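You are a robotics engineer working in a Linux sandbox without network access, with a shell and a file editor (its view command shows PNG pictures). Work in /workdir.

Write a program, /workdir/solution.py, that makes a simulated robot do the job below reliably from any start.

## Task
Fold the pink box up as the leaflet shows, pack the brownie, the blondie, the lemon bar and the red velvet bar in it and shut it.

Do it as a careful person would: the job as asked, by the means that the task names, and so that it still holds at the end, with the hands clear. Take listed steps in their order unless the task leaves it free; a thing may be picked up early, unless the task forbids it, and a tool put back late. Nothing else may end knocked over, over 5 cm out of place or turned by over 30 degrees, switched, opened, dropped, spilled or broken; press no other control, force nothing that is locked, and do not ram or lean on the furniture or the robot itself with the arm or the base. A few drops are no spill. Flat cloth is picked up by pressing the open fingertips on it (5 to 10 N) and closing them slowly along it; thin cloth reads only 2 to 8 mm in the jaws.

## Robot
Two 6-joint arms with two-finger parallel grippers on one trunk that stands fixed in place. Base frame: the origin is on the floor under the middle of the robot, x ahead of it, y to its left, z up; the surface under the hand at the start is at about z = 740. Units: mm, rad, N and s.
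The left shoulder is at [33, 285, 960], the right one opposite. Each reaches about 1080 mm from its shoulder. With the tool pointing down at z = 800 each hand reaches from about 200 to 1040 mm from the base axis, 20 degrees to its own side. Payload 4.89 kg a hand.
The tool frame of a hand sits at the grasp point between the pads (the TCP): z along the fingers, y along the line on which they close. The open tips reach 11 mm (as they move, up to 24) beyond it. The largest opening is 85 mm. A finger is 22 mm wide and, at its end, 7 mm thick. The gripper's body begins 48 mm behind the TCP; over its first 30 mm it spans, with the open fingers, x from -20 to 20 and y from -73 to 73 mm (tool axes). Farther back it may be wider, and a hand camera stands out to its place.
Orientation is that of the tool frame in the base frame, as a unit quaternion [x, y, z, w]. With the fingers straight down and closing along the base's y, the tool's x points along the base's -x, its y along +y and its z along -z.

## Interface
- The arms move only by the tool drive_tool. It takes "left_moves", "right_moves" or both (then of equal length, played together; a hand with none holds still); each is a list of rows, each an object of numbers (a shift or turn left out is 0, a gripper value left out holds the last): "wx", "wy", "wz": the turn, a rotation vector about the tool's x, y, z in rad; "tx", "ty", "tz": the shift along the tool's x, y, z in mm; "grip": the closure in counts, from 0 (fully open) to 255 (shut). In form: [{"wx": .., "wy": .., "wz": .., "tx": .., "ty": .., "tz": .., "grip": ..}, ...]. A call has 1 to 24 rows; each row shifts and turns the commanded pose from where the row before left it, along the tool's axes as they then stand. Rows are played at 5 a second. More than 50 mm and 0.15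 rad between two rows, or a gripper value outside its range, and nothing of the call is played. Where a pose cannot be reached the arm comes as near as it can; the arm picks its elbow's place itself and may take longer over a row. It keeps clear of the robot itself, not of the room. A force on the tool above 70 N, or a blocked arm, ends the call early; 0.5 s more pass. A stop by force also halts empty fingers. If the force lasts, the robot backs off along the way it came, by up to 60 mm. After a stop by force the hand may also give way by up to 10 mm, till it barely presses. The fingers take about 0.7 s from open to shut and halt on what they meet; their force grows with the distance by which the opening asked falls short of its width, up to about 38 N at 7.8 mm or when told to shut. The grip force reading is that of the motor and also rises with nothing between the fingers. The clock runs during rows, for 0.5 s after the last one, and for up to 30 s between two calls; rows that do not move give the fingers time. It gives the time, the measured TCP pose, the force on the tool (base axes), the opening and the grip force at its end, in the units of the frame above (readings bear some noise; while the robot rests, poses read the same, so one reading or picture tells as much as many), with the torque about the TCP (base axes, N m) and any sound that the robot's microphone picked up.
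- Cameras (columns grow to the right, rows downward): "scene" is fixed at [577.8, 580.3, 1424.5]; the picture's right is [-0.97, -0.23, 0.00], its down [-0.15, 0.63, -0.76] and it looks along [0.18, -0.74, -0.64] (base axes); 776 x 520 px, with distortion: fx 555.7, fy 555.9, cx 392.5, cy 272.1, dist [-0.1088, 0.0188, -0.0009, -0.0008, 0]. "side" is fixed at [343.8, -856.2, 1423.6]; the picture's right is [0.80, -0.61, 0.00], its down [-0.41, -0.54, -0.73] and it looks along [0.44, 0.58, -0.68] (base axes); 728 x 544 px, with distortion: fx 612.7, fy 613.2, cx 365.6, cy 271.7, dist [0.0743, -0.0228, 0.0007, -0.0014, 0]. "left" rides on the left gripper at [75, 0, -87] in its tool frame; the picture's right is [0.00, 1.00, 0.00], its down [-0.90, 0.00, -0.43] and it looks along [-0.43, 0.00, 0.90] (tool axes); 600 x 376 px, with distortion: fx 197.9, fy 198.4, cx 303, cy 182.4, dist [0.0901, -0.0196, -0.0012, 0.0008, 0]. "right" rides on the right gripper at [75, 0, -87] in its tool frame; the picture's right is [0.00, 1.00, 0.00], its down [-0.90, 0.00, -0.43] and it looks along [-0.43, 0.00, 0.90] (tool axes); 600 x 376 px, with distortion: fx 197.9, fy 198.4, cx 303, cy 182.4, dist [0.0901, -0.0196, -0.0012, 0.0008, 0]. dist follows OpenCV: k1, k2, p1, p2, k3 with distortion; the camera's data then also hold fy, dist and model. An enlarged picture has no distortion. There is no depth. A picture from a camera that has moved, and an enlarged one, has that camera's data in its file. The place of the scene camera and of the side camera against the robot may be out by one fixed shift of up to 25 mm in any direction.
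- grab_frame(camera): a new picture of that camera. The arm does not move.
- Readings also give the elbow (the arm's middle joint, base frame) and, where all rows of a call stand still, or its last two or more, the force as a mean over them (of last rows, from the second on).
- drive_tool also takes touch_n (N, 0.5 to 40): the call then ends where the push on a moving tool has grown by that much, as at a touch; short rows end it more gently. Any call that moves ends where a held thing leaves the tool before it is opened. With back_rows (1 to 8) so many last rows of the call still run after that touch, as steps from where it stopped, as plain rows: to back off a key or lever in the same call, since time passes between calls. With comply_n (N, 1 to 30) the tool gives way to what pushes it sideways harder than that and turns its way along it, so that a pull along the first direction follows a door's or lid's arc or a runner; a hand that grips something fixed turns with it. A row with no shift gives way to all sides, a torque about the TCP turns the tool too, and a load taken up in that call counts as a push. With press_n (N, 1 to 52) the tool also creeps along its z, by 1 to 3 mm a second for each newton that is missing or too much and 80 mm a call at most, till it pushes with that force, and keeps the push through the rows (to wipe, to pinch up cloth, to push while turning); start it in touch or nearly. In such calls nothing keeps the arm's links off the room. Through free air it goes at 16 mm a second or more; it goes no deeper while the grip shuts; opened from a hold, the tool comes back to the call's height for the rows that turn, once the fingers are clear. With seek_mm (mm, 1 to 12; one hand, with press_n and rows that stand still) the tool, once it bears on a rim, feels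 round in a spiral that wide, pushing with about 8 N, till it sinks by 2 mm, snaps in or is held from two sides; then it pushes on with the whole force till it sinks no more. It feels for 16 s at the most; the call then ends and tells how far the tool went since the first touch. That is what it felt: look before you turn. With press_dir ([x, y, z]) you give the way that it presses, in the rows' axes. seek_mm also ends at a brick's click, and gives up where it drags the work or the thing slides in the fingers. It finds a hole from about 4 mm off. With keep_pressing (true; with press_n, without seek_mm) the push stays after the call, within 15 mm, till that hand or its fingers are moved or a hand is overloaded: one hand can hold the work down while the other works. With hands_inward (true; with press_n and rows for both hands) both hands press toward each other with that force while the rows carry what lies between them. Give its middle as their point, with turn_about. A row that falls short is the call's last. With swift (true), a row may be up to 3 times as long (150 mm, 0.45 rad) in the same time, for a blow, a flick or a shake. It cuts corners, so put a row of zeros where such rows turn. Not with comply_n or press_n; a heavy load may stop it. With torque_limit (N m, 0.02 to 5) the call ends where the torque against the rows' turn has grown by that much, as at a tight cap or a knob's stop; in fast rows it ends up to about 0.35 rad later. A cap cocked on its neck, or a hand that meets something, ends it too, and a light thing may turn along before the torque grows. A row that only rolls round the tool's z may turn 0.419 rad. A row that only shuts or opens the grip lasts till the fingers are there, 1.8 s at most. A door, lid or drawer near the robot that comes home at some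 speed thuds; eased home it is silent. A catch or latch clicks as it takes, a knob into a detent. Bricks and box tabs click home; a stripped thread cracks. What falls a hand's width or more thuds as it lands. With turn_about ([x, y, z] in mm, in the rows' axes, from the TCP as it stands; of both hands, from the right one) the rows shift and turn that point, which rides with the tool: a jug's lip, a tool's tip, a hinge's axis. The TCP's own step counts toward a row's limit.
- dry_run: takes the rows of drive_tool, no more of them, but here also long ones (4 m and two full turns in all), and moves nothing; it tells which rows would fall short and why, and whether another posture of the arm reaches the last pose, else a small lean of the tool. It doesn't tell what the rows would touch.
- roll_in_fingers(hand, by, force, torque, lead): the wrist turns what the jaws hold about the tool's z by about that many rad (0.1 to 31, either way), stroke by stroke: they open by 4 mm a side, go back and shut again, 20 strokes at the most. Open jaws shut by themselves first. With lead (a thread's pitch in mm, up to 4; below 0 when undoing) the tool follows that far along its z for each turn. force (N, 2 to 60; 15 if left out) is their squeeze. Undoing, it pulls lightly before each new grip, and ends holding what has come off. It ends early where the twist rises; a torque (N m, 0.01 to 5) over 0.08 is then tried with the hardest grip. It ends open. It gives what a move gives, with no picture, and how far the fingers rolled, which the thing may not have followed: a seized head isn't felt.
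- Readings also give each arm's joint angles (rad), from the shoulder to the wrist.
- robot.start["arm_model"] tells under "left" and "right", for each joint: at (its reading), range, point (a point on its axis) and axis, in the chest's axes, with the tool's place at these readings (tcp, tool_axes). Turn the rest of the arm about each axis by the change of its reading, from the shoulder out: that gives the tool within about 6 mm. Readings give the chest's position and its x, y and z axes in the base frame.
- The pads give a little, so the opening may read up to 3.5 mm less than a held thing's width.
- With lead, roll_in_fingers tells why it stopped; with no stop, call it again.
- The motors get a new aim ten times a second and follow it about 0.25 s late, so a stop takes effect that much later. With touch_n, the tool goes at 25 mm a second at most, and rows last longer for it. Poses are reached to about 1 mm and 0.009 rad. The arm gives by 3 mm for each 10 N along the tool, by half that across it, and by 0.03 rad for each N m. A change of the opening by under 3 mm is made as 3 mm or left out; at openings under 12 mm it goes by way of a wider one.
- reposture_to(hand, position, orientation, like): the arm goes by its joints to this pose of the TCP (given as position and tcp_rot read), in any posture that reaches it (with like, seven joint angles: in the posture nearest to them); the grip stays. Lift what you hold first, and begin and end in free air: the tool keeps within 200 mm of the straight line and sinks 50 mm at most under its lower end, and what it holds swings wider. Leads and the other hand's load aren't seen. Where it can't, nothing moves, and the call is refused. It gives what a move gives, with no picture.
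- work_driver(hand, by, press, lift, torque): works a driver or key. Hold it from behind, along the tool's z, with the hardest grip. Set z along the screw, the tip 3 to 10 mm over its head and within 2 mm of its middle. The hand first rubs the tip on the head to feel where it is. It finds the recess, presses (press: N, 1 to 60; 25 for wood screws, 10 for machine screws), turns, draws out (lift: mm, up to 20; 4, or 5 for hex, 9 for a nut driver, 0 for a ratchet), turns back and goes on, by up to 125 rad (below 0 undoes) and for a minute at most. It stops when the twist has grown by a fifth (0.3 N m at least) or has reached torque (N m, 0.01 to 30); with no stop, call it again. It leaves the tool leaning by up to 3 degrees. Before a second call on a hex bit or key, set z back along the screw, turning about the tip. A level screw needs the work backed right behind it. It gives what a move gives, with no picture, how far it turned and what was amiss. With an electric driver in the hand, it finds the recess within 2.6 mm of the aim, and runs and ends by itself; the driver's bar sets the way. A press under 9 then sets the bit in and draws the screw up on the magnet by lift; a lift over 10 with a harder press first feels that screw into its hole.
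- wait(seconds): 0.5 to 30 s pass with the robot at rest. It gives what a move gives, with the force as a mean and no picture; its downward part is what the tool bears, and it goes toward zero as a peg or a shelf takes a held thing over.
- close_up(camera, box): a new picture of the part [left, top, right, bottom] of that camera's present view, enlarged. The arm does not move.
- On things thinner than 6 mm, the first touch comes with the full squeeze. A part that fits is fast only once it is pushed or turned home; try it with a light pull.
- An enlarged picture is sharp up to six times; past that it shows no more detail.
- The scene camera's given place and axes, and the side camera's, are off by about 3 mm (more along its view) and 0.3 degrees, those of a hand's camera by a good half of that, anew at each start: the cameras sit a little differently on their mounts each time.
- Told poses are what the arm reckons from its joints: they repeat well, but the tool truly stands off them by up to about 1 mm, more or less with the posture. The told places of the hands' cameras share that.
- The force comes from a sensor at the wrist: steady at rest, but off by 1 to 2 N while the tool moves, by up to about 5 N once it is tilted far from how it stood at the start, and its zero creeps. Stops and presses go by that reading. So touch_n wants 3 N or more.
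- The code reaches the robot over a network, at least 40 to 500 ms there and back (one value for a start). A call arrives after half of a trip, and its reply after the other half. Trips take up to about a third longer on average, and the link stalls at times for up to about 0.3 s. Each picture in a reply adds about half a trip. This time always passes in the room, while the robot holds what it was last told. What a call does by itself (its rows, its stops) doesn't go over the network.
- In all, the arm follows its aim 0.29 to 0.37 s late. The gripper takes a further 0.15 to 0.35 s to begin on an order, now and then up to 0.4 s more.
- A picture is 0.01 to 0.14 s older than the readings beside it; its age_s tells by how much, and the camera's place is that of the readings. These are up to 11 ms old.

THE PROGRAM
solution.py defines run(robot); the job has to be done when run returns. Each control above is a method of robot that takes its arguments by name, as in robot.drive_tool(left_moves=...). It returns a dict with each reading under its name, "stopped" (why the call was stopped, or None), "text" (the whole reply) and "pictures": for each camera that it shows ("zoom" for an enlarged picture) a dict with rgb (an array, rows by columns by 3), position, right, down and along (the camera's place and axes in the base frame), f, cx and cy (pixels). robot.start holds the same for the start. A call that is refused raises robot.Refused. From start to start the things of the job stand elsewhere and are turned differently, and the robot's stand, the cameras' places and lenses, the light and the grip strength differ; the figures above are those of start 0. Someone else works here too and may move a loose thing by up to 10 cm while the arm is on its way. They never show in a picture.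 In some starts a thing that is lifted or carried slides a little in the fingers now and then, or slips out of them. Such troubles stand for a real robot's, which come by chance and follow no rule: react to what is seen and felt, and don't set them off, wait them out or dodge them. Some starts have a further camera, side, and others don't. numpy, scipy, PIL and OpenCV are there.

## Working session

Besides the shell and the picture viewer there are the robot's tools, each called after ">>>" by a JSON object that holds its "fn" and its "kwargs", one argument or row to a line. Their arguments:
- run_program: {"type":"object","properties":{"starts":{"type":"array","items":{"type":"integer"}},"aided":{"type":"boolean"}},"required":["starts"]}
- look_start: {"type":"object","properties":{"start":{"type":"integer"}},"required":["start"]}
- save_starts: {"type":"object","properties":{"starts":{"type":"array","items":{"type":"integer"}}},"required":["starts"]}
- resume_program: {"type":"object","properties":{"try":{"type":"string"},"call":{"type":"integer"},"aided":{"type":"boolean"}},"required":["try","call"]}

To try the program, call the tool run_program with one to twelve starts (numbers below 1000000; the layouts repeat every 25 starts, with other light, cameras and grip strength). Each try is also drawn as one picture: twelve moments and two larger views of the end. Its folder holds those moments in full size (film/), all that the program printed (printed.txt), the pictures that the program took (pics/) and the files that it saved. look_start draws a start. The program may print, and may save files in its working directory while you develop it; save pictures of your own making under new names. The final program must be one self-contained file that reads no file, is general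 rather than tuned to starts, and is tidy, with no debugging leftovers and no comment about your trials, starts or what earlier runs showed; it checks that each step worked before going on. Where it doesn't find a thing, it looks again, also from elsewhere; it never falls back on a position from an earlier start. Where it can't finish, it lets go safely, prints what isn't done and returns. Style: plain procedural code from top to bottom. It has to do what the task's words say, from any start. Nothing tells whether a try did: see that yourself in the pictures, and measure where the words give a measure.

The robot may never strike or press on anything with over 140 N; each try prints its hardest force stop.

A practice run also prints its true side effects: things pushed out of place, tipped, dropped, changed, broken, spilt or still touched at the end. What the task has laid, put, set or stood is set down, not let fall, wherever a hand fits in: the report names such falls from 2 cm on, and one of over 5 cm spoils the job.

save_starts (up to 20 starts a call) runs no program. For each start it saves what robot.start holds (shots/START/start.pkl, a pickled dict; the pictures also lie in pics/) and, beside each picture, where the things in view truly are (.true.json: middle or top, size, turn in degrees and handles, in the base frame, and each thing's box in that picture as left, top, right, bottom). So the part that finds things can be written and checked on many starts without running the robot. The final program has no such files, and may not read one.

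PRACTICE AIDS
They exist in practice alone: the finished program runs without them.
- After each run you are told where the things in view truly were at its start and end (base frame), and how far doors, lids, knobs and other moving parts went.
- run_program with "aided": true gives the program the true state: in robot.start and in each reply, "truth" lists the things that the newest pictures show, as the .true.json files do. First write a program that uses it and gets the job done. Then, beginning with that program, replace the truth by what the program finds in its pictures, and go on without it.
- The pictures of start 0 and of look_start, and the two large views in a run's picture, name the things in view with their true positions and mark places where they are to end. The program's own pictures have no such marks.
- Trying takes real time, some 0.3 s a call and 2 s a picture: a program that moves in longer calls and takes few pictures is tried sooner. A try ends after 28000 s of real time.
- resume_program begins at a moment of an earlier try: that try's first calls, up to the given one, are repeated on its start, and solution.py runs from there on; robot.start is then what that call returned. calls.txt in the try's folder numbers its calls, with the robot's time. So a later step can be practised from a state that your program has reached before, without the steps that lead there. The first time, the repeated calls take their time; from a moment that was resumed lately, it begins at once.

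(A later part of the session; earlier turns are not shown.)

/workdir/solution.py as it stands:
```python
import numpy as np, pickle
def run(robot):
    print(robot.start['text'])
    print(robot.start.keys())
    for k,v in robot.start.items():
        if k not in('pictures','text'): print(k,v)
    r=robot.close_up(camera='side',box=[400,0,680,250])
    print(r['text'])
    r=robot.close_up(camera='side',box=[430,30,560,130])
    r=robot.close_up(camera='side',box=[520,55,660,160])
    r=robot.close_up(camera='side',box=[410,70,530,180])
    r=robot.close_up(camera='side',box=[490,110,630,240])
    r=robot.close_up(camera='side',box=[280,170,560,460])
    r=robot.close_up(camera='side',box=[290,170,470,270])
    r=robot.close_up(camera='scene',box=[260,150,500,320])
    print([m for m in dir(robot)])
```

```bash
cd /workdir; cat > show.py <<'E'
import pickle, numpy as np, cv2, json, glob, sys
ims=[]
for s in range(15):
    st=pickle.load(open(f'shots/{s}/start.pkl','rb'))
    p=st['pictures']
    im=p['scene']['rgb'][:,:,::-1].copy()
    im=cv2.resize(im,(582,390))
    cv2.putText(im,str(s)+' '+','.join(p.keys()),(5,20),0,0.6,(0,255,0),2)
    ims.append(im)
    T={}
    for f in glob.glob(f'shots/{s}/pics/*.true.json'):
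        j=json.load(open(f))
        if s==0 and 'scene' in f: print(str(j)[:600])
        for t in (j if isinstance(j,list) else j['things']): T[t['name']]=t
    print(s, st['left_position'], st['right_position'], st['chest position'], p['scene']['position'], p['scene']['rgb'].shape, p['left']['rgb'].shape,p['left']['f'])
    for n in ['pink box','brownie','blondie','lemon bar','red velvet bar']:
        if n in T: print('   ',n,T[n]['centre'],T[n]['size'],T[n]['yaw'])
    print('   ',[n for n in T if 'pink' not in n])
for k in range(3):
    g=ims[k*6:k*6+6]
    while len(g)<6: g.append(np.zeros_like(ims[0]))
    cv2.imwrite(f'pics/ov{k}.png',np.vstack([np.hstack(g[:3]),np.hstack(g[3:])]))
E
python3 show.py
```

```text
{'time_s': 0.0, 'things': [{'name': 'pink box', 'centre': [839.0, -284.0, 741.0], 'size': [163.0, 173.0, 3.0], 'yaw': 158.0, 'tilt': 0, 'foot_top_z': [740.0, 743.0], 'box': [308, 204, 424, 275]}, {'name': 'brownie', 'centre': [717.0, 206.0, 753.0], 'size': [46.0, 46.0, 26.0], 'yaw': 89.0, 'tilt': 0, 'foot_top_z': [740.0, 765.0], 'box': [336, 440, 378, 483]}, {'name': 'pink box inside', 'top': [838.0, -286.0, 743.0], 'size': [136.0, 136.0], 'yaw': 158.0}, {'name': 'blondie', 'centre': [865.0, 101.0, 753.0], 'size': [46.0, 46.0, 26.0], 'yaw': 54.0, 'tilt': 0, 'foot_top_z': [740.0, 765.0], 'box':
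0 [527.5, 190.2, 1054.3] [688.2, -346.0, 1012.1] [-0.0, -0.1, 960.0] [ 577.8  580.3 1424.5] (520, 776, 3) (376, 600, 3) 197.9
    pink box [839.0, -284.0, 741.0] [163.0, 173.0, 3.0] 158.0
    brownie [717.0, 206.0, 753.0] [46.0, 46.0, 26.0] 89.0
    blondie [865.0, 101.0, 753.0] [46.0, 46.0, 26.0] 54.0
    lemon bar [757.0, 56.0, 753.0] [46.0, 46.0, 26.0] 82.0
    red velvet bar [872.0, 226.0, 753.0] [46.0, 46.0, 26.0] -148.0
    ['brownie', 'blondie', 'lemon bar', 'red velvet bar']
1 [568.6, 326.8, 1039.7] [539.4, -153.4, 994.2] [0.1, 0.1, 960.0] [ 525.7 -678.4 1515.7] (520, 776, 3) (376, 600, 3) 197.9
    pink box [787.0, -133.0, 741.0] [163.0, 173.0, 3.0] -148.0
    brownie [860.0, 176.0, 753.0] [46.0, 46.0, 26.0] 178.0
    blondie [899.0, 62.0, 753.0] [46.0, 46.0, 26.0] -111.0
    lemon bar [771.0, 133.0, 753.0] [46.0, 46.0, 26.0] 49.0
    red velvet bar [986.0, 122.0, 753.0] [46.0, 46.0, 26.0] 104.0
    ['brownie', 'blondie', 'lemon bar', 'red velvet bar', 'teal stop peg', 'letter t tile', 'peg block']
2 [628.1, 185.9, 1075.0] [651.7, -265.7, 1079.7] [-0.1, 0.0, 960.0] [ 279.6 -844.3 1463.7] (520, 776, 3) (376, 600, 3) 197.9
    pink box [870.0, -260.0, 741.0] [163.0, 173.0, 3.0] 160.0
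    brownie [898.0, 61.0, 753.0] [46.0, 46.0, 26.0] -51.0
    blondie [649.0, 154.0, 753.0] [46.0, 46.0, 26.0] -57.0
    lemon bar [815.0, 106.0, 753.0] [46.0, 46.0, 26.0] 143.0
    red velvet bar [693.0, -129.0, 753.0] [46.0, 46.0, 26.0] 46.0
    ['brownie', 'blondie', 'lemon bar', 'red velvet bar', 'teal stop peg', 'peg block', 'letter t tile', 'letter a tile']
3 [677.8, 294.5, 983.8] [682.4, -391.2, 1078.4] [0.2, -0.2, 960.0] [ 988.3 -798.3 1581. ] (520, 776, 3) (376, 600, 3) 197.9
    pink box [758.0, -264.0, 741.0] [163.0, 173.0, 3.0] 146.0
    brownie [831.0, 154.0, 753.0] [46.0, 46.0, 26.0] 76.0
    blondie [832.0, 33.0, 753.0] [46.0, 46.0, 26.0] -9.0
    lemon bar [664.0, 27.0, 753.0] [46.0, 46.0, 26.0] -37.0
    red velvet bar [897.0, 231.0, 753.0] [46.0, 46.0, 26.0] 75.0
    ['brownie', 'blondie', 'lemon bar', 'red velvet bar', 'teal stop peg', 'peg block', 'letter t tile', 'letter a tile', 'letter y tile']
4 [530.0, 183.9, 1075.9] [595.0, -306.0, 1078.9] [-0.0, 0.0, 959.9] [ 322.9  101.8 1662.1] (520, 776, 3) (376, 600, 3) 197.9
    pink box [773.0, -297.0, 741.0] [163.0, 173.0, 3.0] 159.0
    brownie [798.0, 129.0, 753.0] [46.0, 46.0, 26.0] 41.0
    blondie [687.0, -16.0, 753.0] [46.0, 46.0, 26.0] -7.0
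    lemon bar [781.0, -33.0, 753.0] [46.0, 46.0, 26.0] 97.0
    red velvet bar [870.0, 11.0, 753.0] [46.0, 46.0, 26.0] -48.0
    ['brownie', 'blondie', 'lemon bar', 'red velvet bar', 'teal stop peg', 'peg block', 'letter t tile']
5 [632.8, 227.8, 1024.7] [536.6, -161.8, 1013.1] [0.1, -0.0, 960.0] [ 625.  -733.5 1586. ] (520, 776, 3) (376, 600, 3) 197.9
    pink box [807.0, -234.0, 741.0] [163.0, 173.0, 3.0] 174.0
    brownie [885.0, 22.0, 753.0] [46.0, 46.0, 26.0] 174.0
    blondie [1021.0, 19.0, 753.0] [46.0, 46.0, 26.0] 85.0
    lemon bar [961.0, 244.0, 753.0] [46.0, 46.0, 26.0] 96.0
    red velvet bar [789.0, 222.0, 753.0] [46.0, 46.0, 26.0] -119.0
    ['brownie', 'blondie', 'lemon bar', 'red velvet bar', 'teal stop peg', 'peg block', 'letter t tile', 'letter a tile']
6 [677.0, 365.4, 990.1] [537.1, -161.2, 1060.9] [0.0, -0.1, 960.0] [ 646.2 -579.3 1642.5] (520, 776, 3) (376, 600, 3) 197.9
    pink box [737.0, -62.0, 741.0] [163.0, 173.0, 3.0] 175.0
    brownie [864.0, 246.0, 753.0] [46.0, 46.0, 26.0] -81.0
    blondie [919.0, 82.0, 753.0] [46.0, 46.0, 26.0] -46.0
    lemon bar [739.0, 204.0, 753.0] [46.0, 46.0, 26.0] -145.0
    red velvet bar [673.0, 279.0, 753.0] [46.0, 46.0, 26.0] -77.0
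    ['brownie', 'blondie', 'lemon bar', 'red velvet bar', 'teal stop peg', 'peg block', 'letter t tile', 'letter a tile', 'letter y tile', 'letter n tile']
7 [605.1, 344.5, 1041.4] [518.4, -213.3, 1076.9] [-0.0, -0.1, 960.0] [ 487.7 -736.9 1429.6] (520, 776, 3) (376, 600, 3) 197.9
    pink box [785.0, -143.0, 741.0] [163.0, 173.0, 3.0] -177.0
    brownie [940.0, 156.0, 753.0] [46.0, 46.0, 26.0] -99.0
    blondie [863.0, 128.0, 753.0] [46.0, 46.0, 26.0] -178.0
    lemon bar [767.0, 227.0, 753.0] [46.0, 46.0, 26.0] 163.0
    red velvet bar [828.0, 319.0, 753.0] [46.0, 46.0, 26.0] 141.0
    ['brownie', 'blondie', 'lemon bar', 'red velvet bar', 'teal stop peg', 'peg block', 'letter t tile', 'letter a tile', 'letter y tile']
8 [570.0, 216.4, 1067.1] [587.7, -281.5, 1007.7] [-0.1, 0.0, 960.1] [ 689.  -754.9 1479.7] (520, 776, 3) (376, 600, 3) 197.9
    pink box [775.0, -105.0, 741.0] [163.0, 173.0, 3.0] -149.0
    brownie [1023.0, 76.0, 753.0] [46.0, 46.0, 26.0] 34.0
    blondie [917.0, 130.0, 753.0] [46.0, 46.0, 26.0] 48.0
    lemon bar [780.0, 163.0, 753.0] [46.0, 46.0, 26.0] -47.0
    red velvet bar [1007.0, -16.0, 753.0] [46.0, 46.0, 26.0] 124.0
    ['brownie', 'blondie', 'lemon bar', 'red velvet bar', 'teal stop peg']
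9 [529.8, 182.9, 993.9] [625.3, -226.1, 1076.5] [0.0, 0.1, 960.1] [ 929.8 -952.  1384.3] (520, 776, 3) (376, 600, 3) 197.9
    pink box [836.0, -280.0, 741.0] [163.0, 173.0, 3.0] 164.0
    brownie [906.0, 171.0, 753.0] [46.0, 46.0, 26.0] 72.0
    blondie [892.0, -40.0, 753.0] [46.0, 46.0, 26.0] 114.0
    lemon bar [712.0, 236.0, 753.0] [46.0, 46.0, 26.0] 71.0
    red velvet bar [652.0, -3.0, 753.0] [46.0, 46.0, 26.0] 78.0
    ['brownie', 'blondie', 'lemon bar', 'red velvet bar', 'teal stop peg', 'peg block', 'letter t tile', 'letter a tile']
10 [628.3, 313.2, 999.0] [689.7, -368.4, 995.5] [-0.1, 0.2, 959.9] [ 410.2 -833.6 1369.8] (520, 776, 3) (376, 600, 3) 197.9
    pink box [884.0, -235.0, 741.0] [163.0, 173.0, 3.0] 164.0
    brownie [820.0, -2.0, 753.0] [46.0, 46.0, 26.0] 165.0
    blondie [863.0, 138.0, 753.0] [46.0, 46.0, 26.0] 142.0
    lemon bar [761.0, 258.0, 753.0] [46.0, 46.0, 26.0] 106.0
    red velvet bar [681.0, 114.0, 753.0] [46.0, 46.0, 26.0] 174.0
    ['brownie', 'blondie', 'lemon bar', 'red velvet bar', 'teal stop peg', 'peg block', 'letter t tile', 'letter a tile']
11 [630.0, 233.4, 1000.9] [652.7, -242.9, 1028.4] [-0.0, 0.1, 960.0] [ 525.4  391.8 1641.9] (520, 776, 3) (376, 600, 3) 197.9
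    pink box [842.0, -167.0, 741.0] [163.0, 173.0, 3.0] 155.0
    brownie [651.0, -47.0, 753.0] [46.0, 46.0, 26.0] -165.0
    blondie [712.0, 197.0, 753.0] [46.0, 46.0, 26.0] 180.0
    lemon bar [834.0, 97.0, 753.0] [46.0, 46.0, 26.0] -30.0
    red velvet bar [822.0, 308.0, 753.0] [46.0, 46.0, 26.0] -14.0
    ['brownie', 'blondie', 'lemon bar', 'red velvet bar', 'teal stop peg', 'peg block', 'letter t tile', 'letter a tile']
12 [678.1, 255.7, 987.4] [558.3, -365.0, 1065.4] [0.1, -0.0, 960.2] [ 352.2  311.3 1601.1] (520, 776, 3) (376, 600, 3) 197.9
    pink box [759.0, -274.0, 741.0] [163.0, 173.0, 3.0] 157.0
    brownie [775.0, 131.0, 753.0] [46.0, 46.0, 26.0] 9.0
    blondie [853.0, 85.0, 753.0] [46.0, 46.0, 26.0] 153.0
    lemon bar [969.0, 61.0, 753.0] [46.0, 46.0, 26.0] -89.0
    red velvet bar [767.0, -7.0, 753.0] [46.0, 46.0, 26.0] 107.0
    ['brownie', 'blondie', 'lemon bar', 'red velvet bar', 'teal stop peg', 'peg block', 'letter t tile', 'letter a tile', 'letter y tile']
13 [669.9, 401.3, 1008.6] [616.5, -257.4, 999.5] [0.0, 0.0, 960.0] [1198.5 -654.  1429.7] (520, 776, 3) (376, 600, 3) 197.9
    pink box [753.0, -85.0, 741.0] [163.0, 173.0, 3.0] -162.0
    brownie [667.0, 153.0, 753.0] [46.0, 46.0, 26.0] 111.0
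    blondie [785.0, 251.0, 753.0] [46.0, 46.0, 26.0] 127.0
    lemon bar [973.0, 86.0, 753.0] [46.0, 46.0, 26.0] 156.0
    red velvet bar [667.0, 261.0, 753.0] [46.0, 46.0, 26.0] -128.0
    ['brownie', 'blondie', 'lemon bar', 'red velvet bar', 'teal stop peg', 'peg block', 'letter t tile', 'letter a tile', 'letter y tile']
14 [682.2, 277.0, 991.8] [628.9, -320.4, 1027.6] [0.1, 0.0, 960.0] [  241.4 -1510.2  1725.6] (520, 776, 3) (376, 600, 3) 197.9
    pink box [747.0, -214.0, 741.0] [163.0, 173.0, 3.0] 158.0
    brownie [797.0, 48.0, 753.0] [46.0, 46.0, 26.0] 94.0
    blondie [650.0, 52.0, 753.0] [46.0, 46.0, 26.0] -74.0
    lemon bar [744.0, 184.0, 753.0] [46.0, 46.0, 26.0] 17.0
    red velvet bar [993.0, 20.0, 753.0] [46.0, 46.0, 26.0] 150.0
    ['brownie', 'blondie', 'lemon bar', 'red velvet bar', 'teal stop peg', 'peg block', 'letter t tile', 'letter a tile', 'letter y tile']
```

View /workdir/pics/ov0.png

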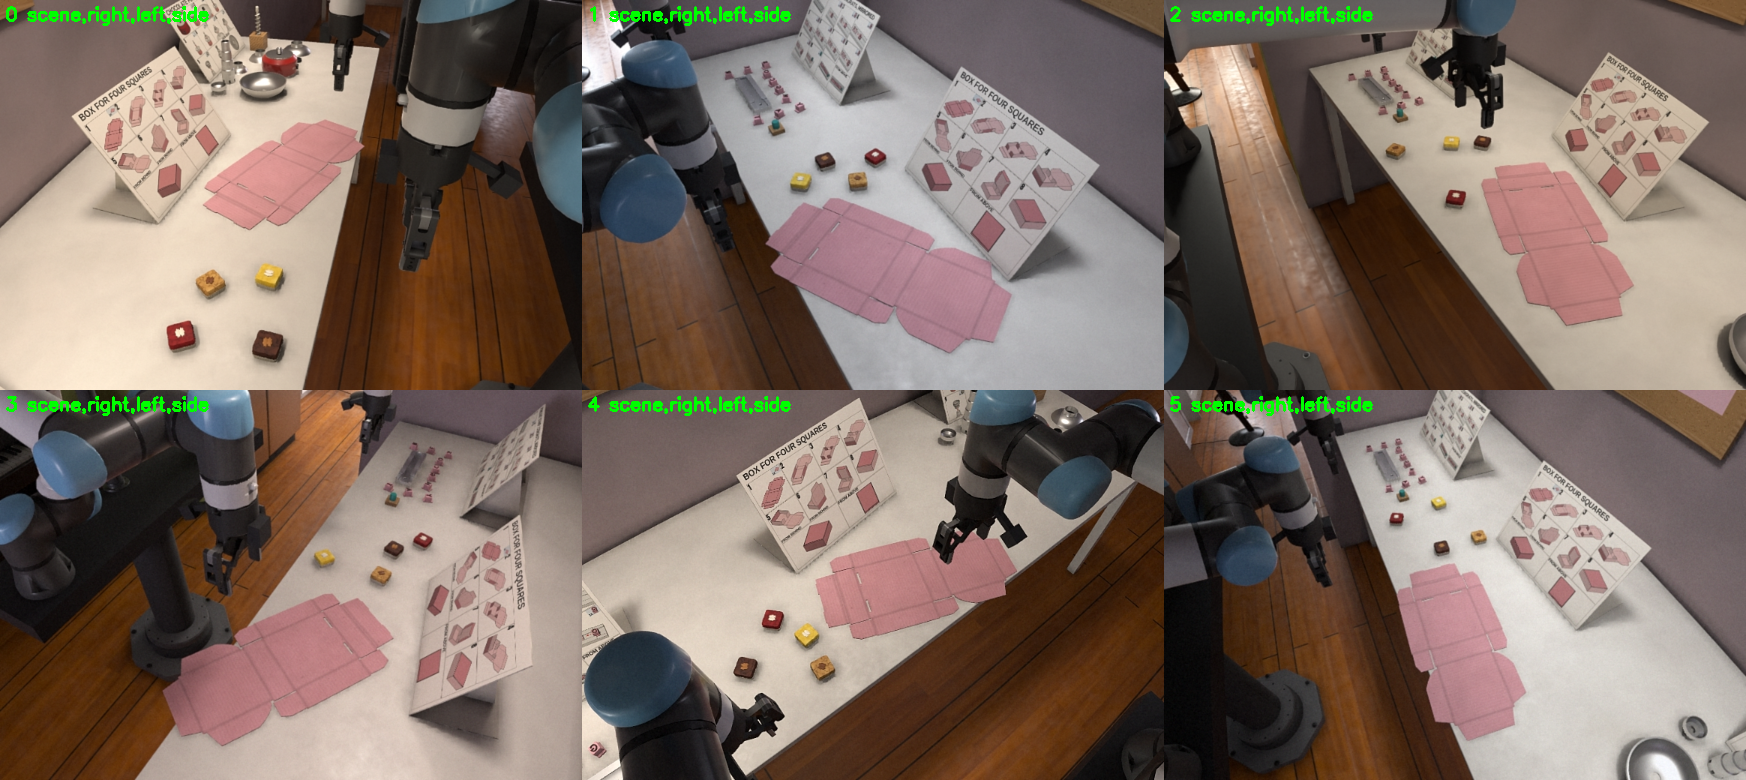

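View /workdir/pics/ov1.png

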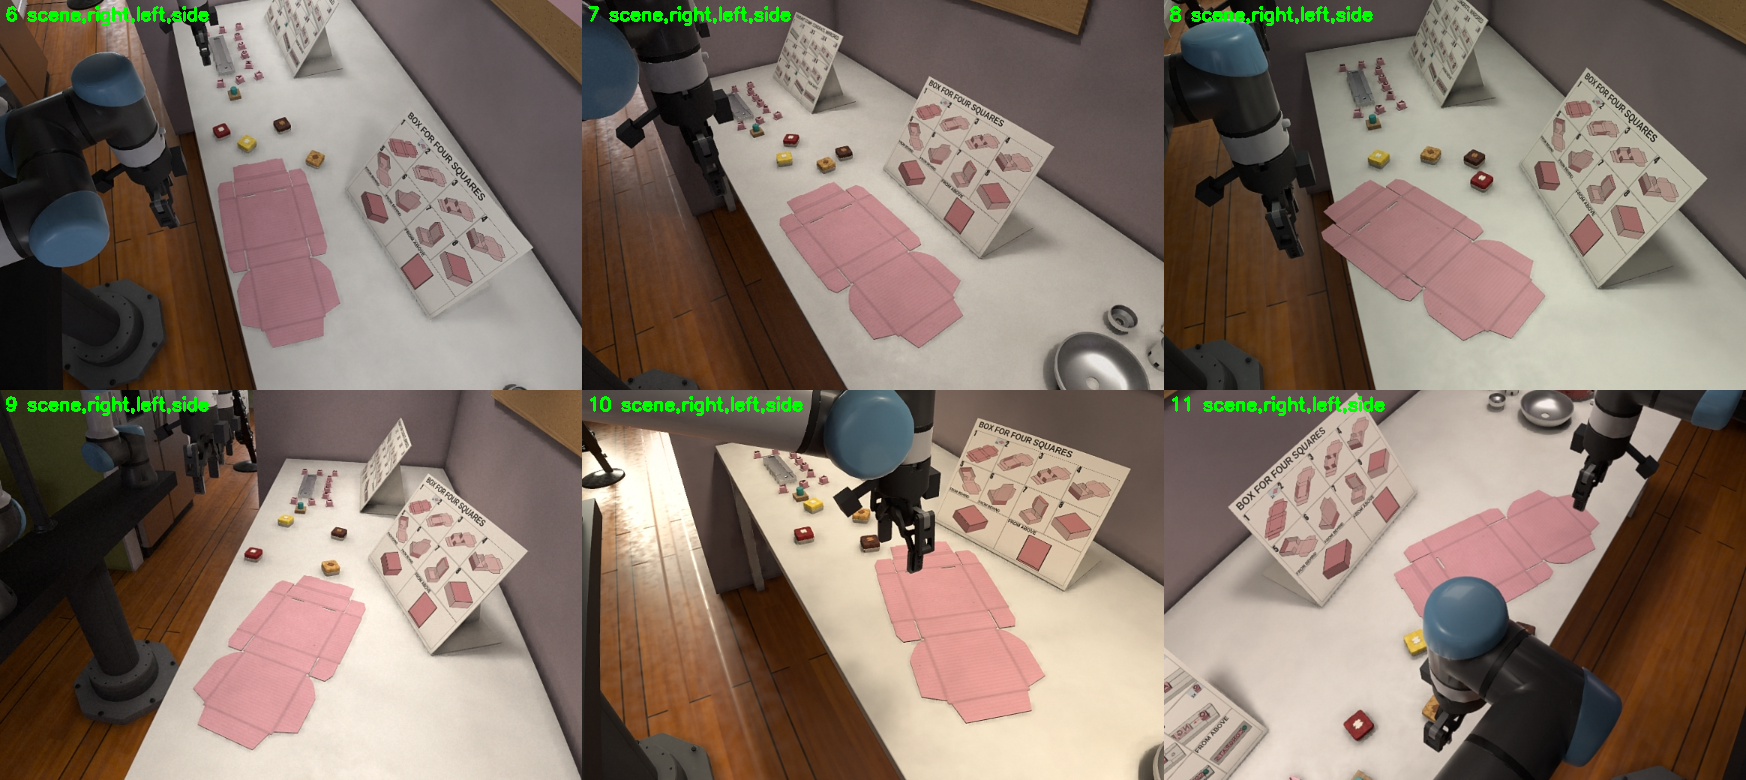

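View /workdir/pics/ov2.png

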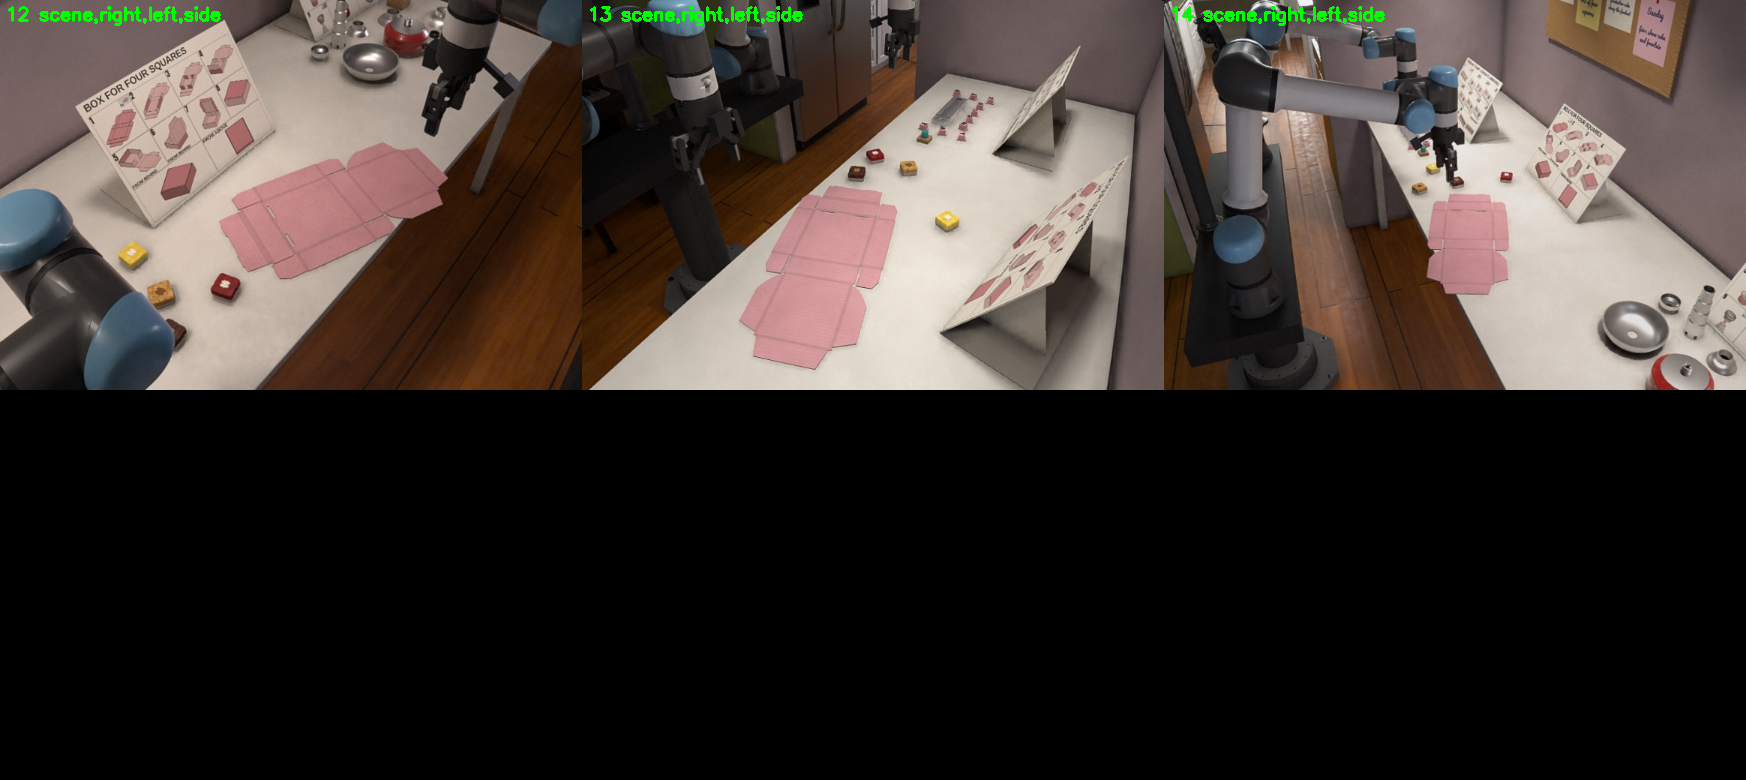

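```bash
cd /workdir; cat > geo.py <<'E'
import numpy as np, json, glob, collections
acc=collections.defaultdict(list)
for s in range(15):
    T={}
    for f in glob.glob(f'shots/{s}/pics/*.true.json'):
        for t in json.load(open(f))['things']: T[t['name']]=t
    b=T['pink box']; c=np.array(b['centre'][:2]); a=np.radians(b['yaw'])
    R=np.array([[np.cos(a),np.sin(a)],[-np.sin(a),np.cos(a)]])
    for n,t in T.items():
        if 'pivot' in t:
            h=R@(np.array(t['handles'][0][:2])-c) if 'handles' in t else [0,0]
            acc[n].append([*(R@(np.array(t['pivot'][:2])-c)),t['pivot'][2],*(R@(np.array(t['centre'][:2])-c)),*h,*t['shut_open']])
        elif 'pink' in n and 'top' in t: acc[n].append([*(R@(np.array(t['top'][:2])-c))])
    print(s,[n for n in T if 'pink' not in n and 'tile' not in n], len(T))
np.set_printoptions(precision=1,suppress=True,linewidth=200)
for n,v in acc.items(): print(n,len(v),np.mean(v,0))
E
python3 geo.py
```

```text
0 ['brownie', 'blondie', 'lemon bar', 'red velvet bar'] 16
1 ['brownie', 'blondie', 'lemon bar', 'red velvet bar', 'teal stop peg', 'peg block'] 16
2 ['brownie', 'blondie', 'lemon bar', 'red velvet bar', 'teal stop peg', 'peg block'] 16
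3 ['brownie', 'blondie', 'lemon bar', 'red velvet bar', 'teal stop peg', 'peg block'] 16
4 ['brownie', 'blondie', 'lemon bar', 'red velvet bar', 'teal stop peg', 'peg block'] 16
5 ['brownie', 'blondie', 'lemon bar', 'red velvet bar', 'teal stop peg', 'peg block'] 16
6 ['brownie', 'blondie', 'lemon bar', 'red velvet bar', 'teal stop peg', 'peg block'] 16
7 ['brownie', 'blondie', 'lemon bar', 'red velvet bar', 'teal stop peg', 'peg block'] 16
8 ['brownie', 'blondie', 'lemon bar', 'red velvet bar', 'teal stop peg'] 16
9 ['brownie', 'blondie', 'lemon bar', 'red velvet bar', 'teal stop peg', 'peg block'] 16
10 ['brownie', 'blondie', 'lemon bar', 'red velvet bar', 'teal stop peg', 'peg block'] 16
11 ['brownie', 'blondie', 'lemon bar', 'red velvet bar', 'teal stop peg', 'peg block'] 16
12 ['brownie', 'blondie', 'lemon bar', 'red velvet bar', 'teal stop peg', 'peg block'] 16
13 ['brownie', 'blondie', 'lemon bar', 'red velvet bar', 'teal stop peg', 'peg block'] 16
14 ['brownie', 'blondie', 'lemon bar', 'red velvet bar', 'teal stop peg', 'peg block'] 16
pink box inside 15 [-0.2  1.7]
pink box right back ear 15 [107.6  83.1 741.  107.  111.7 102.6 133.7  90.    0. ]
pink box right lid wing 12 [ 77.2 219.2 741.   97.  222.4 112.3 234.2  90.    0. ]
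pink box right side 14 [ 81.4  -0.  741.  107.1  -0.2   0.    0.   90.    0. ]
pink box back wall 13 [  0.1  86.5 741.    0.1 112.2   0.    0.   90.    0. ]
pink box lid 10 [  0.3 137.7 741.    0.1 219.3   0.    0.   90.    0. ]
pink box left back ear 2 [-107.9   83.1  741.  -106.6  111.7  -96.6  133.5   90.     0. ]
pink box right front ear 8 [ 107.4  -83.3  741.   106.5 -112.7  102.2 -135.2   90.     0. ]
pink box lid flap 3 [  2.  300.6 741.    2.1 321.7   2.2 335.4  90.    0. ]
pink box left lid wing 2 [ -77.2  219.   741.   -97.2  222.5 -111.9  234.    90.     0. ]
pink box left side 1 [ -81.2    0.6  741.  -107.2    0.9    0.     0.    90.     0. ]
pink box front wall 5 [  -0.4  -86.3  741.    -0.5 -112.1    0.     0.    90.     0. ]
pink box wall top 3 [  -0.4 -137.4  741.    -0.2 -141.2    0.     0.    90.     0. ]
pink box inner wall 4 [   0.2 -144.4  741.    -0.1 -169.3   -0.  -186.4   90.     0. ]
```

```bash
mkdir -p /workdir/dev; cd /workdir; cat > dev/lib.py <<'E'
import numpy as np, pickle, cv2
from scipy.spatial.transform import Rotation as Rot
np.set_printoptions(precision=1, suppress=True, linewidth=200)
HANDS = ('left', 'right')
class S: pass

def pose(p, R):
    T = np.eye(4); T[:3, :3] = R; T[:3, 3] = p
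    return T
def unit(v):
    v = np.asarray(v, float); return v / np.linalg.norm(v)
def rot(axis, deg):
    return Rot.from_rotvec(unit(axis) * np.radians(deg)).as_matrix()
def axes(z, x=None, y=None):
    z = unit(z)
    if x is not None:
        y = unit(np.cross(z, x)); x = np.cross(y, z)
    else:
        x = unit(np.cross(y, z)); y = np.cross(z, x)
    return np.column_stack([x, y, z])
def measured(h):
    return pose(S.r[h + '_position'], Rot.from_quat(S.r[h + '_tcp_rot']).as_matrix())
def force(h): return np.array(S.r[h + '_ft_force'])
def init(robot):
    S.robot = robot; S.r = robot.start; S.truth = {}
    S.cmd = {h: measured(h) for h in HANDS}
    S.n = 0
    note(robot.start)
def note(r):
    for t in r.get('truth') or []: S.truth[t['name']] = t
def call(name, **kw):
    r = getattr(S.robot, name)(**kw); S.n += 1
    if 'left_position' in r: S.r = r
    note(r)
    return r
def between(A, B, s):
    w = Rot.from_matrix(A[:3, :3].T @ B[:3, :3]).as_rotvec()
    return pose(A[:3, 3] + s * (B[:3, 3] - A[:3, 3]), A[:3, :3] @ Rot.from_rotvec(w * s).as_matrix())
def gap(A, B):
    return np.linalg.norm(A[:3, 3] - B[:3, 3]), Rot.from_matrix(A[:3, :3].T @ B[:3, :3]).magnitude()
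def row(A, B, g=None):
    D = np.linalg.inv(A) @ B
    w = Rot.from_matrix(D[:3, :3]).as_rotvec()
    r = dict(zip(('wx', 'wy', 'wz', 'tx', 'ty', 'tz'), map(float, (*w, *D[:3, 3]))))
    if g is not None: r['grip'] = float(g)
    return r
def go(left=None, right=None, step=40, turn=0.14, grip=None, hold=0, **opt):
    """left/right: pose or list of poses (equal length)"""
    paths = {h: (p if isinstance(p, list) else [p]) for h, p in (('left', left), ('right', right)) if p is not None}
    grip = grip or {}
    for h in grip:
        if h not in paths: paths[h] = [S.cmd[h]] * max([len(p) for p in paths.values()] + [1])
    N = max(len(p) for p in paths.values())
    seq = {h: [S.cmd[h]] for h in paths}
    for i in range(N):
        n = 1
        for h, p in paths.items():
            d, a = gap(seq[h][-1], p[min(i, len(p) - 1)])
            n = max(n, int(np.ceil(d / step - 1e-6)), int(np.ceil(a / turn - 1e-6)))
        for h, p in paths.items():
            A = seq[h][-1]
            seq[h] += [between(A, p[min(i, len(p) - 1)], (k + 1) / n) for k in range(n)]
    for h in seq: seq[h] += [seq[h][-1]] * hold
    M = len(next(iter(seq.values()))) - 1
    for a in range(0, M, 24):
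        b = min(a + 24, M)
        kw = {h + '_moves': [row(s[k], s[k + 1], grip.get(h)) for k in range(a, b)] for h, s in seq.items()}
        r = call('drive_tool', **kw, **opt)
        for h in seq: S.cmd[h] = seq[h][b]
        if r['stopped'] or 'press_n' in opt or 'comply_n' in opt:
            for h in seq: S.cmd[h] = measured(h)
        if r['stopped']:
            print('  stopped:', r['stopped'])
            return r
    return r
def moved(T, d):
    T = T.copy(); T[:3, 3] += d; return T
def boxframe():
    b = S.truth['pink box']; a = np.radians(b['yaw'])
    return pose([b['centre'][0], b['centre'][1], 740], rot([0, 0, 1], b['yaw']))
def angles():
    return {n[9:]: t['now'] for n, t in S.truth.items() if 'now' in t and 'pink' in n}
def st(tag=''):
    print(f"[{S.n}] {tag} t={S.r['time']:.0f}", *[f"{h[0].upper()} err{measured(h)[:3,3]-S.cmd[h][:3,3]} F{force(h)} w{S.r[h+'_width']}" for h in HANDS])
def project(pic, P):
    d = np.atleast_2d(P) - np.array(pic['position'])
    z = d @ np.array(pic['along']); x = d @ np.array(pic['right']) / z; y = d @ np.array(pic['down']) / z
    if pic.get('dist') is not None:
        k1, k2, p1, p2, k3 = pic['dist']; r2 = x * x + y * y; k = 1 + k1 * r2 + k2 * r2 ** 2 + k3 * r2 ** 3
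        x, y = x * k + 2 * p1 * x * y + p2 * (r2 + 2 * x * x), y * k + p1 * (r2 + 2 * y * y) + 2 * p2 * x * y
    return np.column_stack([pic['f'] * x + pic['cx'], pic.get('fy', pic['f']) * y + pic['cy']])
def zoom_at(cam, P, half):
    pic = dict(S.robot.start['pictures'][cam]) if cam in S.robot.start['pictures'] else S.cams[cam]
    if cam in HANDS:
        T = measured(cam); R = T[:3, :3]
        pic.update(position=T[:3, 3] + R @ [75, 0, -87], right=R @ [0, 1, 0], down=R @ [-.903, 0, -.43], along=R @ [-.43, 0, .903])
    H, W = pic['rgb'].shape[:2]
    c = project(pic, P)[0]
    k = pic['f'] * half / np.linalg.norm(np.array(P) - pic['position'])
    box = [max(0, c[0] - k * W / H), max(0, c[1] - k), min(W, c[0] + k * W / H), min(H, c[1] + k)]
    return call('close_up', camera=cam, box=[int(v) for v in box])
E
cat > b.sh <<'E'
#!/bin/bash
cd /workdir; cat dev/lib.py "$@" > solution.py; python3 -c "import solution"
E
chmod +x b.sh
cat > dev/e1.py <<'E'
def run(robot):
    init(robot)
    print({k:(v if k!='rgb' else v.shape) for k,v in robot.start['pictures']['left'].items()})
    B=boxframe()
    R=axes([0.43,0,-0.903],x=[-1,0,0])
    R=axes([-0.43,0,-0.903],x=[-1,0,0])
    for v in (-70,220):
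        c=(B@[0,v,0,1])[:3]
        R=rot([0,0,1],-22)@axes([-0.43,0,-0.903],x=[-1,0,0])
        cam=c+[0,0,290]+rot([0,0,1],-22)@[40,0,0]
        r=go(right=pose(cam-R@[75,0,-87],R),hold=1)
        print(r['text'] if v<0 else '', r['pictures'].keys())
        st()
        call('grab_frame',camera='right')
        zoom_at('right',c,150)
        for du in(-70,70):
            for dv in (-65,65):
                zoom_at('right',(B@[du,v+dv,0,1])[:3],75)
    go(right=pose([700,-330,1000],axes([0,0,-1],x=[0,-1,0])),hold=1)
    zoom_at('side',measured('right')[:3,3]+[0,0,30],80)
    go(grip={'right':255})
    zoom_at('side',measured('right')[:3,3]+[0,0,30],80)
    st()
E
./b.sh dev/e1.py
```

```text
(no output)
```

>>> {"fn": "run_program", "kwargs": {
  "starts": [4],
  "aided": true
}}

```text
start 4: the program ran to its end; ended at 20 s after 18 calls; force stops 0; side effects: none; picture: runs/004_start4/film.png
truly, at the start (base frame, mm): pink box middle [773.0, -297.0, 741.0], turned 159.0 degrees; brownie middle [798.0, 129.0, 753.0], turned 41.0 degrees; pink box inside top [773.0, -299.0, 743.0], turned 159.0 degrees; blondie middle [687.0, -16.0, 753.0], turned -7.0 degrees; lemon bar middle [781.0, -33.0, 753.0], turned 97.0 degrees; red velvet bar middle [870.0, 11.0, 753.0], turned -48.0 degrees; pink box right back ear middle [634.0, -364.0, 741.0], turned to 0.0 degrees (shut 90.0, open 0.0); pink box right side middle [673.0, -259.0, 741.0], turned to -0.0 degrees (shut 90.0, open 0.0); pink box right lid wing middle [604.0, -471.0, 741.0], turned to 0.0 degrees (shut 90.0, open 0.0); pink box back wall middle [733.0, -402.0, 741.0], turned to -0.0 degrees (shut 90.0, open 0.0); pink box right front ear middle [714.0, -154.0, 741.0],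 turned to -0.0 degrees (shut 90.0, open 0.0); teal stop peg middle [750.0, 295.0, 761.0], turned 180.0 degrees; pink box lid middle [695.0, -502.0, 741.0], turned to 0.0 degrees (shut 90.0, open 0.0); peg block middle [750.0, 295.0, 747.0], turned -90.0 degrees; letter t tile middle [715.0, 365.0, 752.0], turned -102.0 degrees; pink box front wall middle [813.0, -193.0, 741.0], turned to -0.0 degrees (shut 90.0, open 0.0)
truly, at the end (base frame, mm): pink box middle [773.0, -297.0, 741.0], turned 159.0 degrees; brownie middle [798.0, 129.0, 753.0], turned 41.0 degrees; pink box inside top [773.0, -299.0, 743.0], turned 159.0 degrees; blondie middle [687.0, -16.0, 753.0], turned -7.0 degrees; lemon bar middle [781.0, -33.0, 753.0], turned 97.0 degrees; red velvet bar middle [870.0, 11.0, 753.0], turned -48.0 degrees; pink box right back ear middle [634.0, -364.0, 741.0], turned to 0.0 degrees (shut 90.0, open 0.0); pink box right side middle [673.0, -259.0, 741.0], turned to -0.0 degrees (shut 90.0, open 0.0); pink box back wall middle [733.0, -402.0, 741.0], turned to -0.0 degrees (shut 90.0, open 0.0); pink box right lid wing middle [604.0, -471.0, 741.0], turned to 0.0 degrees (shut 90.0, open 0.0); pink box lid middle [695.0, -502.0, 741.0], turned to 0.0 degrees (shut 90.0, open 0.0); pink box left back ear middle [833.0, -440.0, 741.0], turned to 0.0 degrees (shut 90.0, open 0.0); pink box right front ear middle [714.0, -154.0, 741.0], turned to -0.0 degrees (shut 90.0, open 0.0); pink box left side middle [873.0, -336.0, 741.0], turned to 0.0 degrees (shut 90.0, open 0.0); pink box front wall middle [813.0, -193.0, 741.0], turned to -0.0 degrees (shut 90.0, open 0.0); pink box wall top middle [824.0, -166.0, 741.0], turned to -0.0 degrees (shut 90.0, open 0.0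)
truly, parts that move: pink box right back ear turns from 90 (shut) to 0 (open) degrees: 0 at the start, 0 to 0 on the way, 0 at the end; pink box right side turns from 90 (shut) to 0 (open) degrees: -0 at the start, -0 to -0 on the way, -0 at the end; pink box right lid wing turns from 90 (shut) to 0 (open) degrees: 0 at the start, 0 to 0 on the way, 0 at the end; pink box back wall turns from 90 (shut) to 0 (open) degrees: -0 at the start, -0 to -0 on the way, -0 at the end; pink box right front ear turns from 90 (shut) to 0 (open) degrees: -0 at the start, -0 to -0 on the way, -0 at the end; pink box lid turns from 90 (shut) to 0 (open) degrees: 0 at the start, 0 to 0 on the way, 0 at the end; pink box front wall turns from 90 (shut) to 0 (open) degrees: -0 at the start, -0 to -0 on the way, -0 at the end; pink box left front ear turns from 90 (shut) to 0 (open) degrees: -0 at the start, -0 to -0 on the way, -0 at the end
{'position': array([ 455.2,  184.3, 1163.7]), 'right': array([-0.,  1., -0.]), 'down': array([0.9, 0. , 0.4]), 'along': array([ 0.4,  0. , -0.9]), 'f': 197.9, 'cx': 303.0, 'cy': 182.4, 'fy': 198.4, 'dist': array([ 0.1, -0. , -0. ,  0. ,  0. ]), 'model': 'radial', 'age_s': 0.092, 'rgb': (376, 600, 3)}
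time: 2.7
left_position: [530.0, 183.8, 1076.0]
left_tcp_rot: [0.0, 1.0, 0.0, 0.0]
left_ft_force: [0.8, -0.3, -0.1]
left_ft_torque: [0.04, 0.11, 0.0]
left_width: 85.2
left_grip_force: 0.1
left_joint angles: [0.208, 0.052, 0.0, 1.689, 1.74, 1.571, 0.208]
left_elbow: [79.9, 409.0, 1384.1]
right_position: [847.9, -260.9, 927.2]
right_tcp_rot: [0.178, 0.962, 0.039, -0.202]
right_ft_force: [0.3, -0.3, -0.5]
right_ft_torque: [0.03, 0.06, -0.02]
right_width: 85.2
right_grip_force: 0.0
right_joint angles: [-0.012, 1.269, 0.0, 0.045, 0.923, 1.428, 0.325]
right_elbow: [466.0, -418.1, 1087.2]
right hand out of reach, approached as far as the arm can: row 8 (row 8: joint 3 at its end (1 is at the shoulder); short by 18.0 mm and 0.035 rad)
right joints allow a turn about the tool's z of: [2.618, -3.316]
chest position: [-0.0, -0.1, 959.9]
chest axes: [[1.0, 0.0, 0.0], [0.0, 1.0, 0.0001], [0.0, -0.0001, 1.0]] dict_keys([])
[1]  t=3 L err[ 0.  -0.1  0.1] F[ 0.8 -0.3 -0.1] w85.2 R err[-15.4  -2.9   8. ] F[ 0.3 -0.3 -0.5] w85.2
 dict_keys([])
[8]  t=9 L err[-0.1  0.   0. ] F[-0.6  0.1 -0.2] w85.2 R err[-9.9 -4.7  7.4] F[ 0.2  0.3 -0.2] w85.2
[18]  t=19 L err[-0.1  0.3  0.1] F[-0.7 -0.3  0. ] w85.2 R err[-16.   -5.3   3.8] F[-0.3 -0.2 -0.2] w0.0
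```

```bash
cd /workdir; ls runs/004_start4/pics; cat > ortho.py <<'E'
import numpy as np, json, cv2, sys
sys.path.insert(0,'dev'); from lib import *
def load(f):
    j=json.load(open(f.replace('.png','.json'))); j['rgb']=cv2.imread(f)[:,:,::-1]; return j
def ortho(pic,B,u0,u1,v0,v1,z,s):
    U,V=np.meshgrid(np.arange(u0,u1,1/s),np.arange(v0,v1,1/s),indexing='ij')
    P=np.stack([U.ravel(),V.ravel(),np.full(U.size,z),np.ones(U.size)],1)@B.T
    q=project(pic,P[:,:3]).reshape(*U.shape,2).astype(np.float32)
    return cv2.remap(np.ascontiguousarray(pic['rgb']),q[...,0],q[...,1],cv2.INTER_CUBIC)
if __name__=='__main__':
    B=pose([773,-297,740],rot([0,0,1],159))
    for n,(v0,v1) in (('003',(-210,100)),('010',(60,370))):
        im=ortho(load(f'runs/004_start4/pics/{n}_zoom.png'),B,-150,150,v0,v1,3,4)[:,:,::-1].copy()
        for u in range(-140,150,20):
            y=int((u+150)*4); cv2.line(im,(0,y),(12,y),(255,0,0),1); cv2.putText(im,str(u),(14,y+4),0,.4,(255,0,0),1)
            for v in range(v0+10,v1,20): cv2.circle(im,(int((v-v0)*4),y),1,(255,0,0),-1)
        for v in range(v0+10,v1,20):
            x=int((v-v0)*4); cv2.line(im,(x,0),(x,12),(255,0,0),1); cv2.putText(im,str(v),(x-10,24),0,.4,(255,0,0),1)
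        cv2.imwrite(f'pics/o{n}.png',im)
E
python3 ortho.py
```

```text
000_left.json
000_left.png
000_right.json
000_right.png
000_scene.json
000_scene.png
000_side.json
000_side.png
002_right.json
002_right.png
003_zoom.json
003_zoom.png
004_zoom.json
004_zoom.png
005_zoom.json
005_zoom.png
006_zoom.json
006_zoom.png
008_zoom.json
008_zoom.png
010_right.json
010_right.png
011_zoom.json
011_zoom.png
012_zoom.json
012_zoom.png
013_zoom.json
013_zoom.png
015_zoom.json
015_zoom.png
016_zoom.json
016_zoom.png
019_zoom.json
019_zoom.png
021_zoom.json
021_zoom.pngTraceback (most recent call last):
  File "/workdir/ortho.py", line 13, in <module>
    im=ortho(load(f'runs/004_start4/pics/{n}_zoom.png'),B,-150,150,v0,v1,3,4)[:,:,::-1].copy()
             ~~~~^^^^^^^^^^^^^^^^^^^^^^^^^^^^^^^^^^^^^^
  File "/workdir/ortho.py", line 4, in load
    j=json.load(open(f.replace('.png','.json'))); j['rgb']=cv2.imread(f)[:,:,::-1]; return j
                ~~~~^^^^^^^^^^^^^^^^^^^^^^^^^^^
FileNotFoundError: [Errno 2] No such file or directory: 'runs/004_start4/pics/010_zoom.json'
```

```bash
cd /workdir; sed -i "s/('010'/('011'/" ortho.py; python3 ortho.py; cat runs/004_start4/calls.txt; python3 -c "
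import cv2,numpy as np
a=[cv2.imread(f'runs/004_start4/pics/{n}_zoom.png') for n in ('019','021')]
cv2.imwrite('pics/g.png',np.hstack(a))"
```

```text
1 2.7 s drive_tool
2 3.0 s grab_frame
3 3.8 s close_up
4 4.3 s close_up
5 4.8 s close_up
6 5.2 s close_up
7 5.7 s close_up
8 8.7 s drive_tool
9 9.1 s grab_frame
10 9.6 s close_up
11 10.1 s close_up
12 10.5 s close_up
13 11.0 s close_up
14 11.5 s close_up
15 15.9 s drive_tool
16 16.2 s close_up
17 19.2 s drive_tool
18 19.6 s close_up
```

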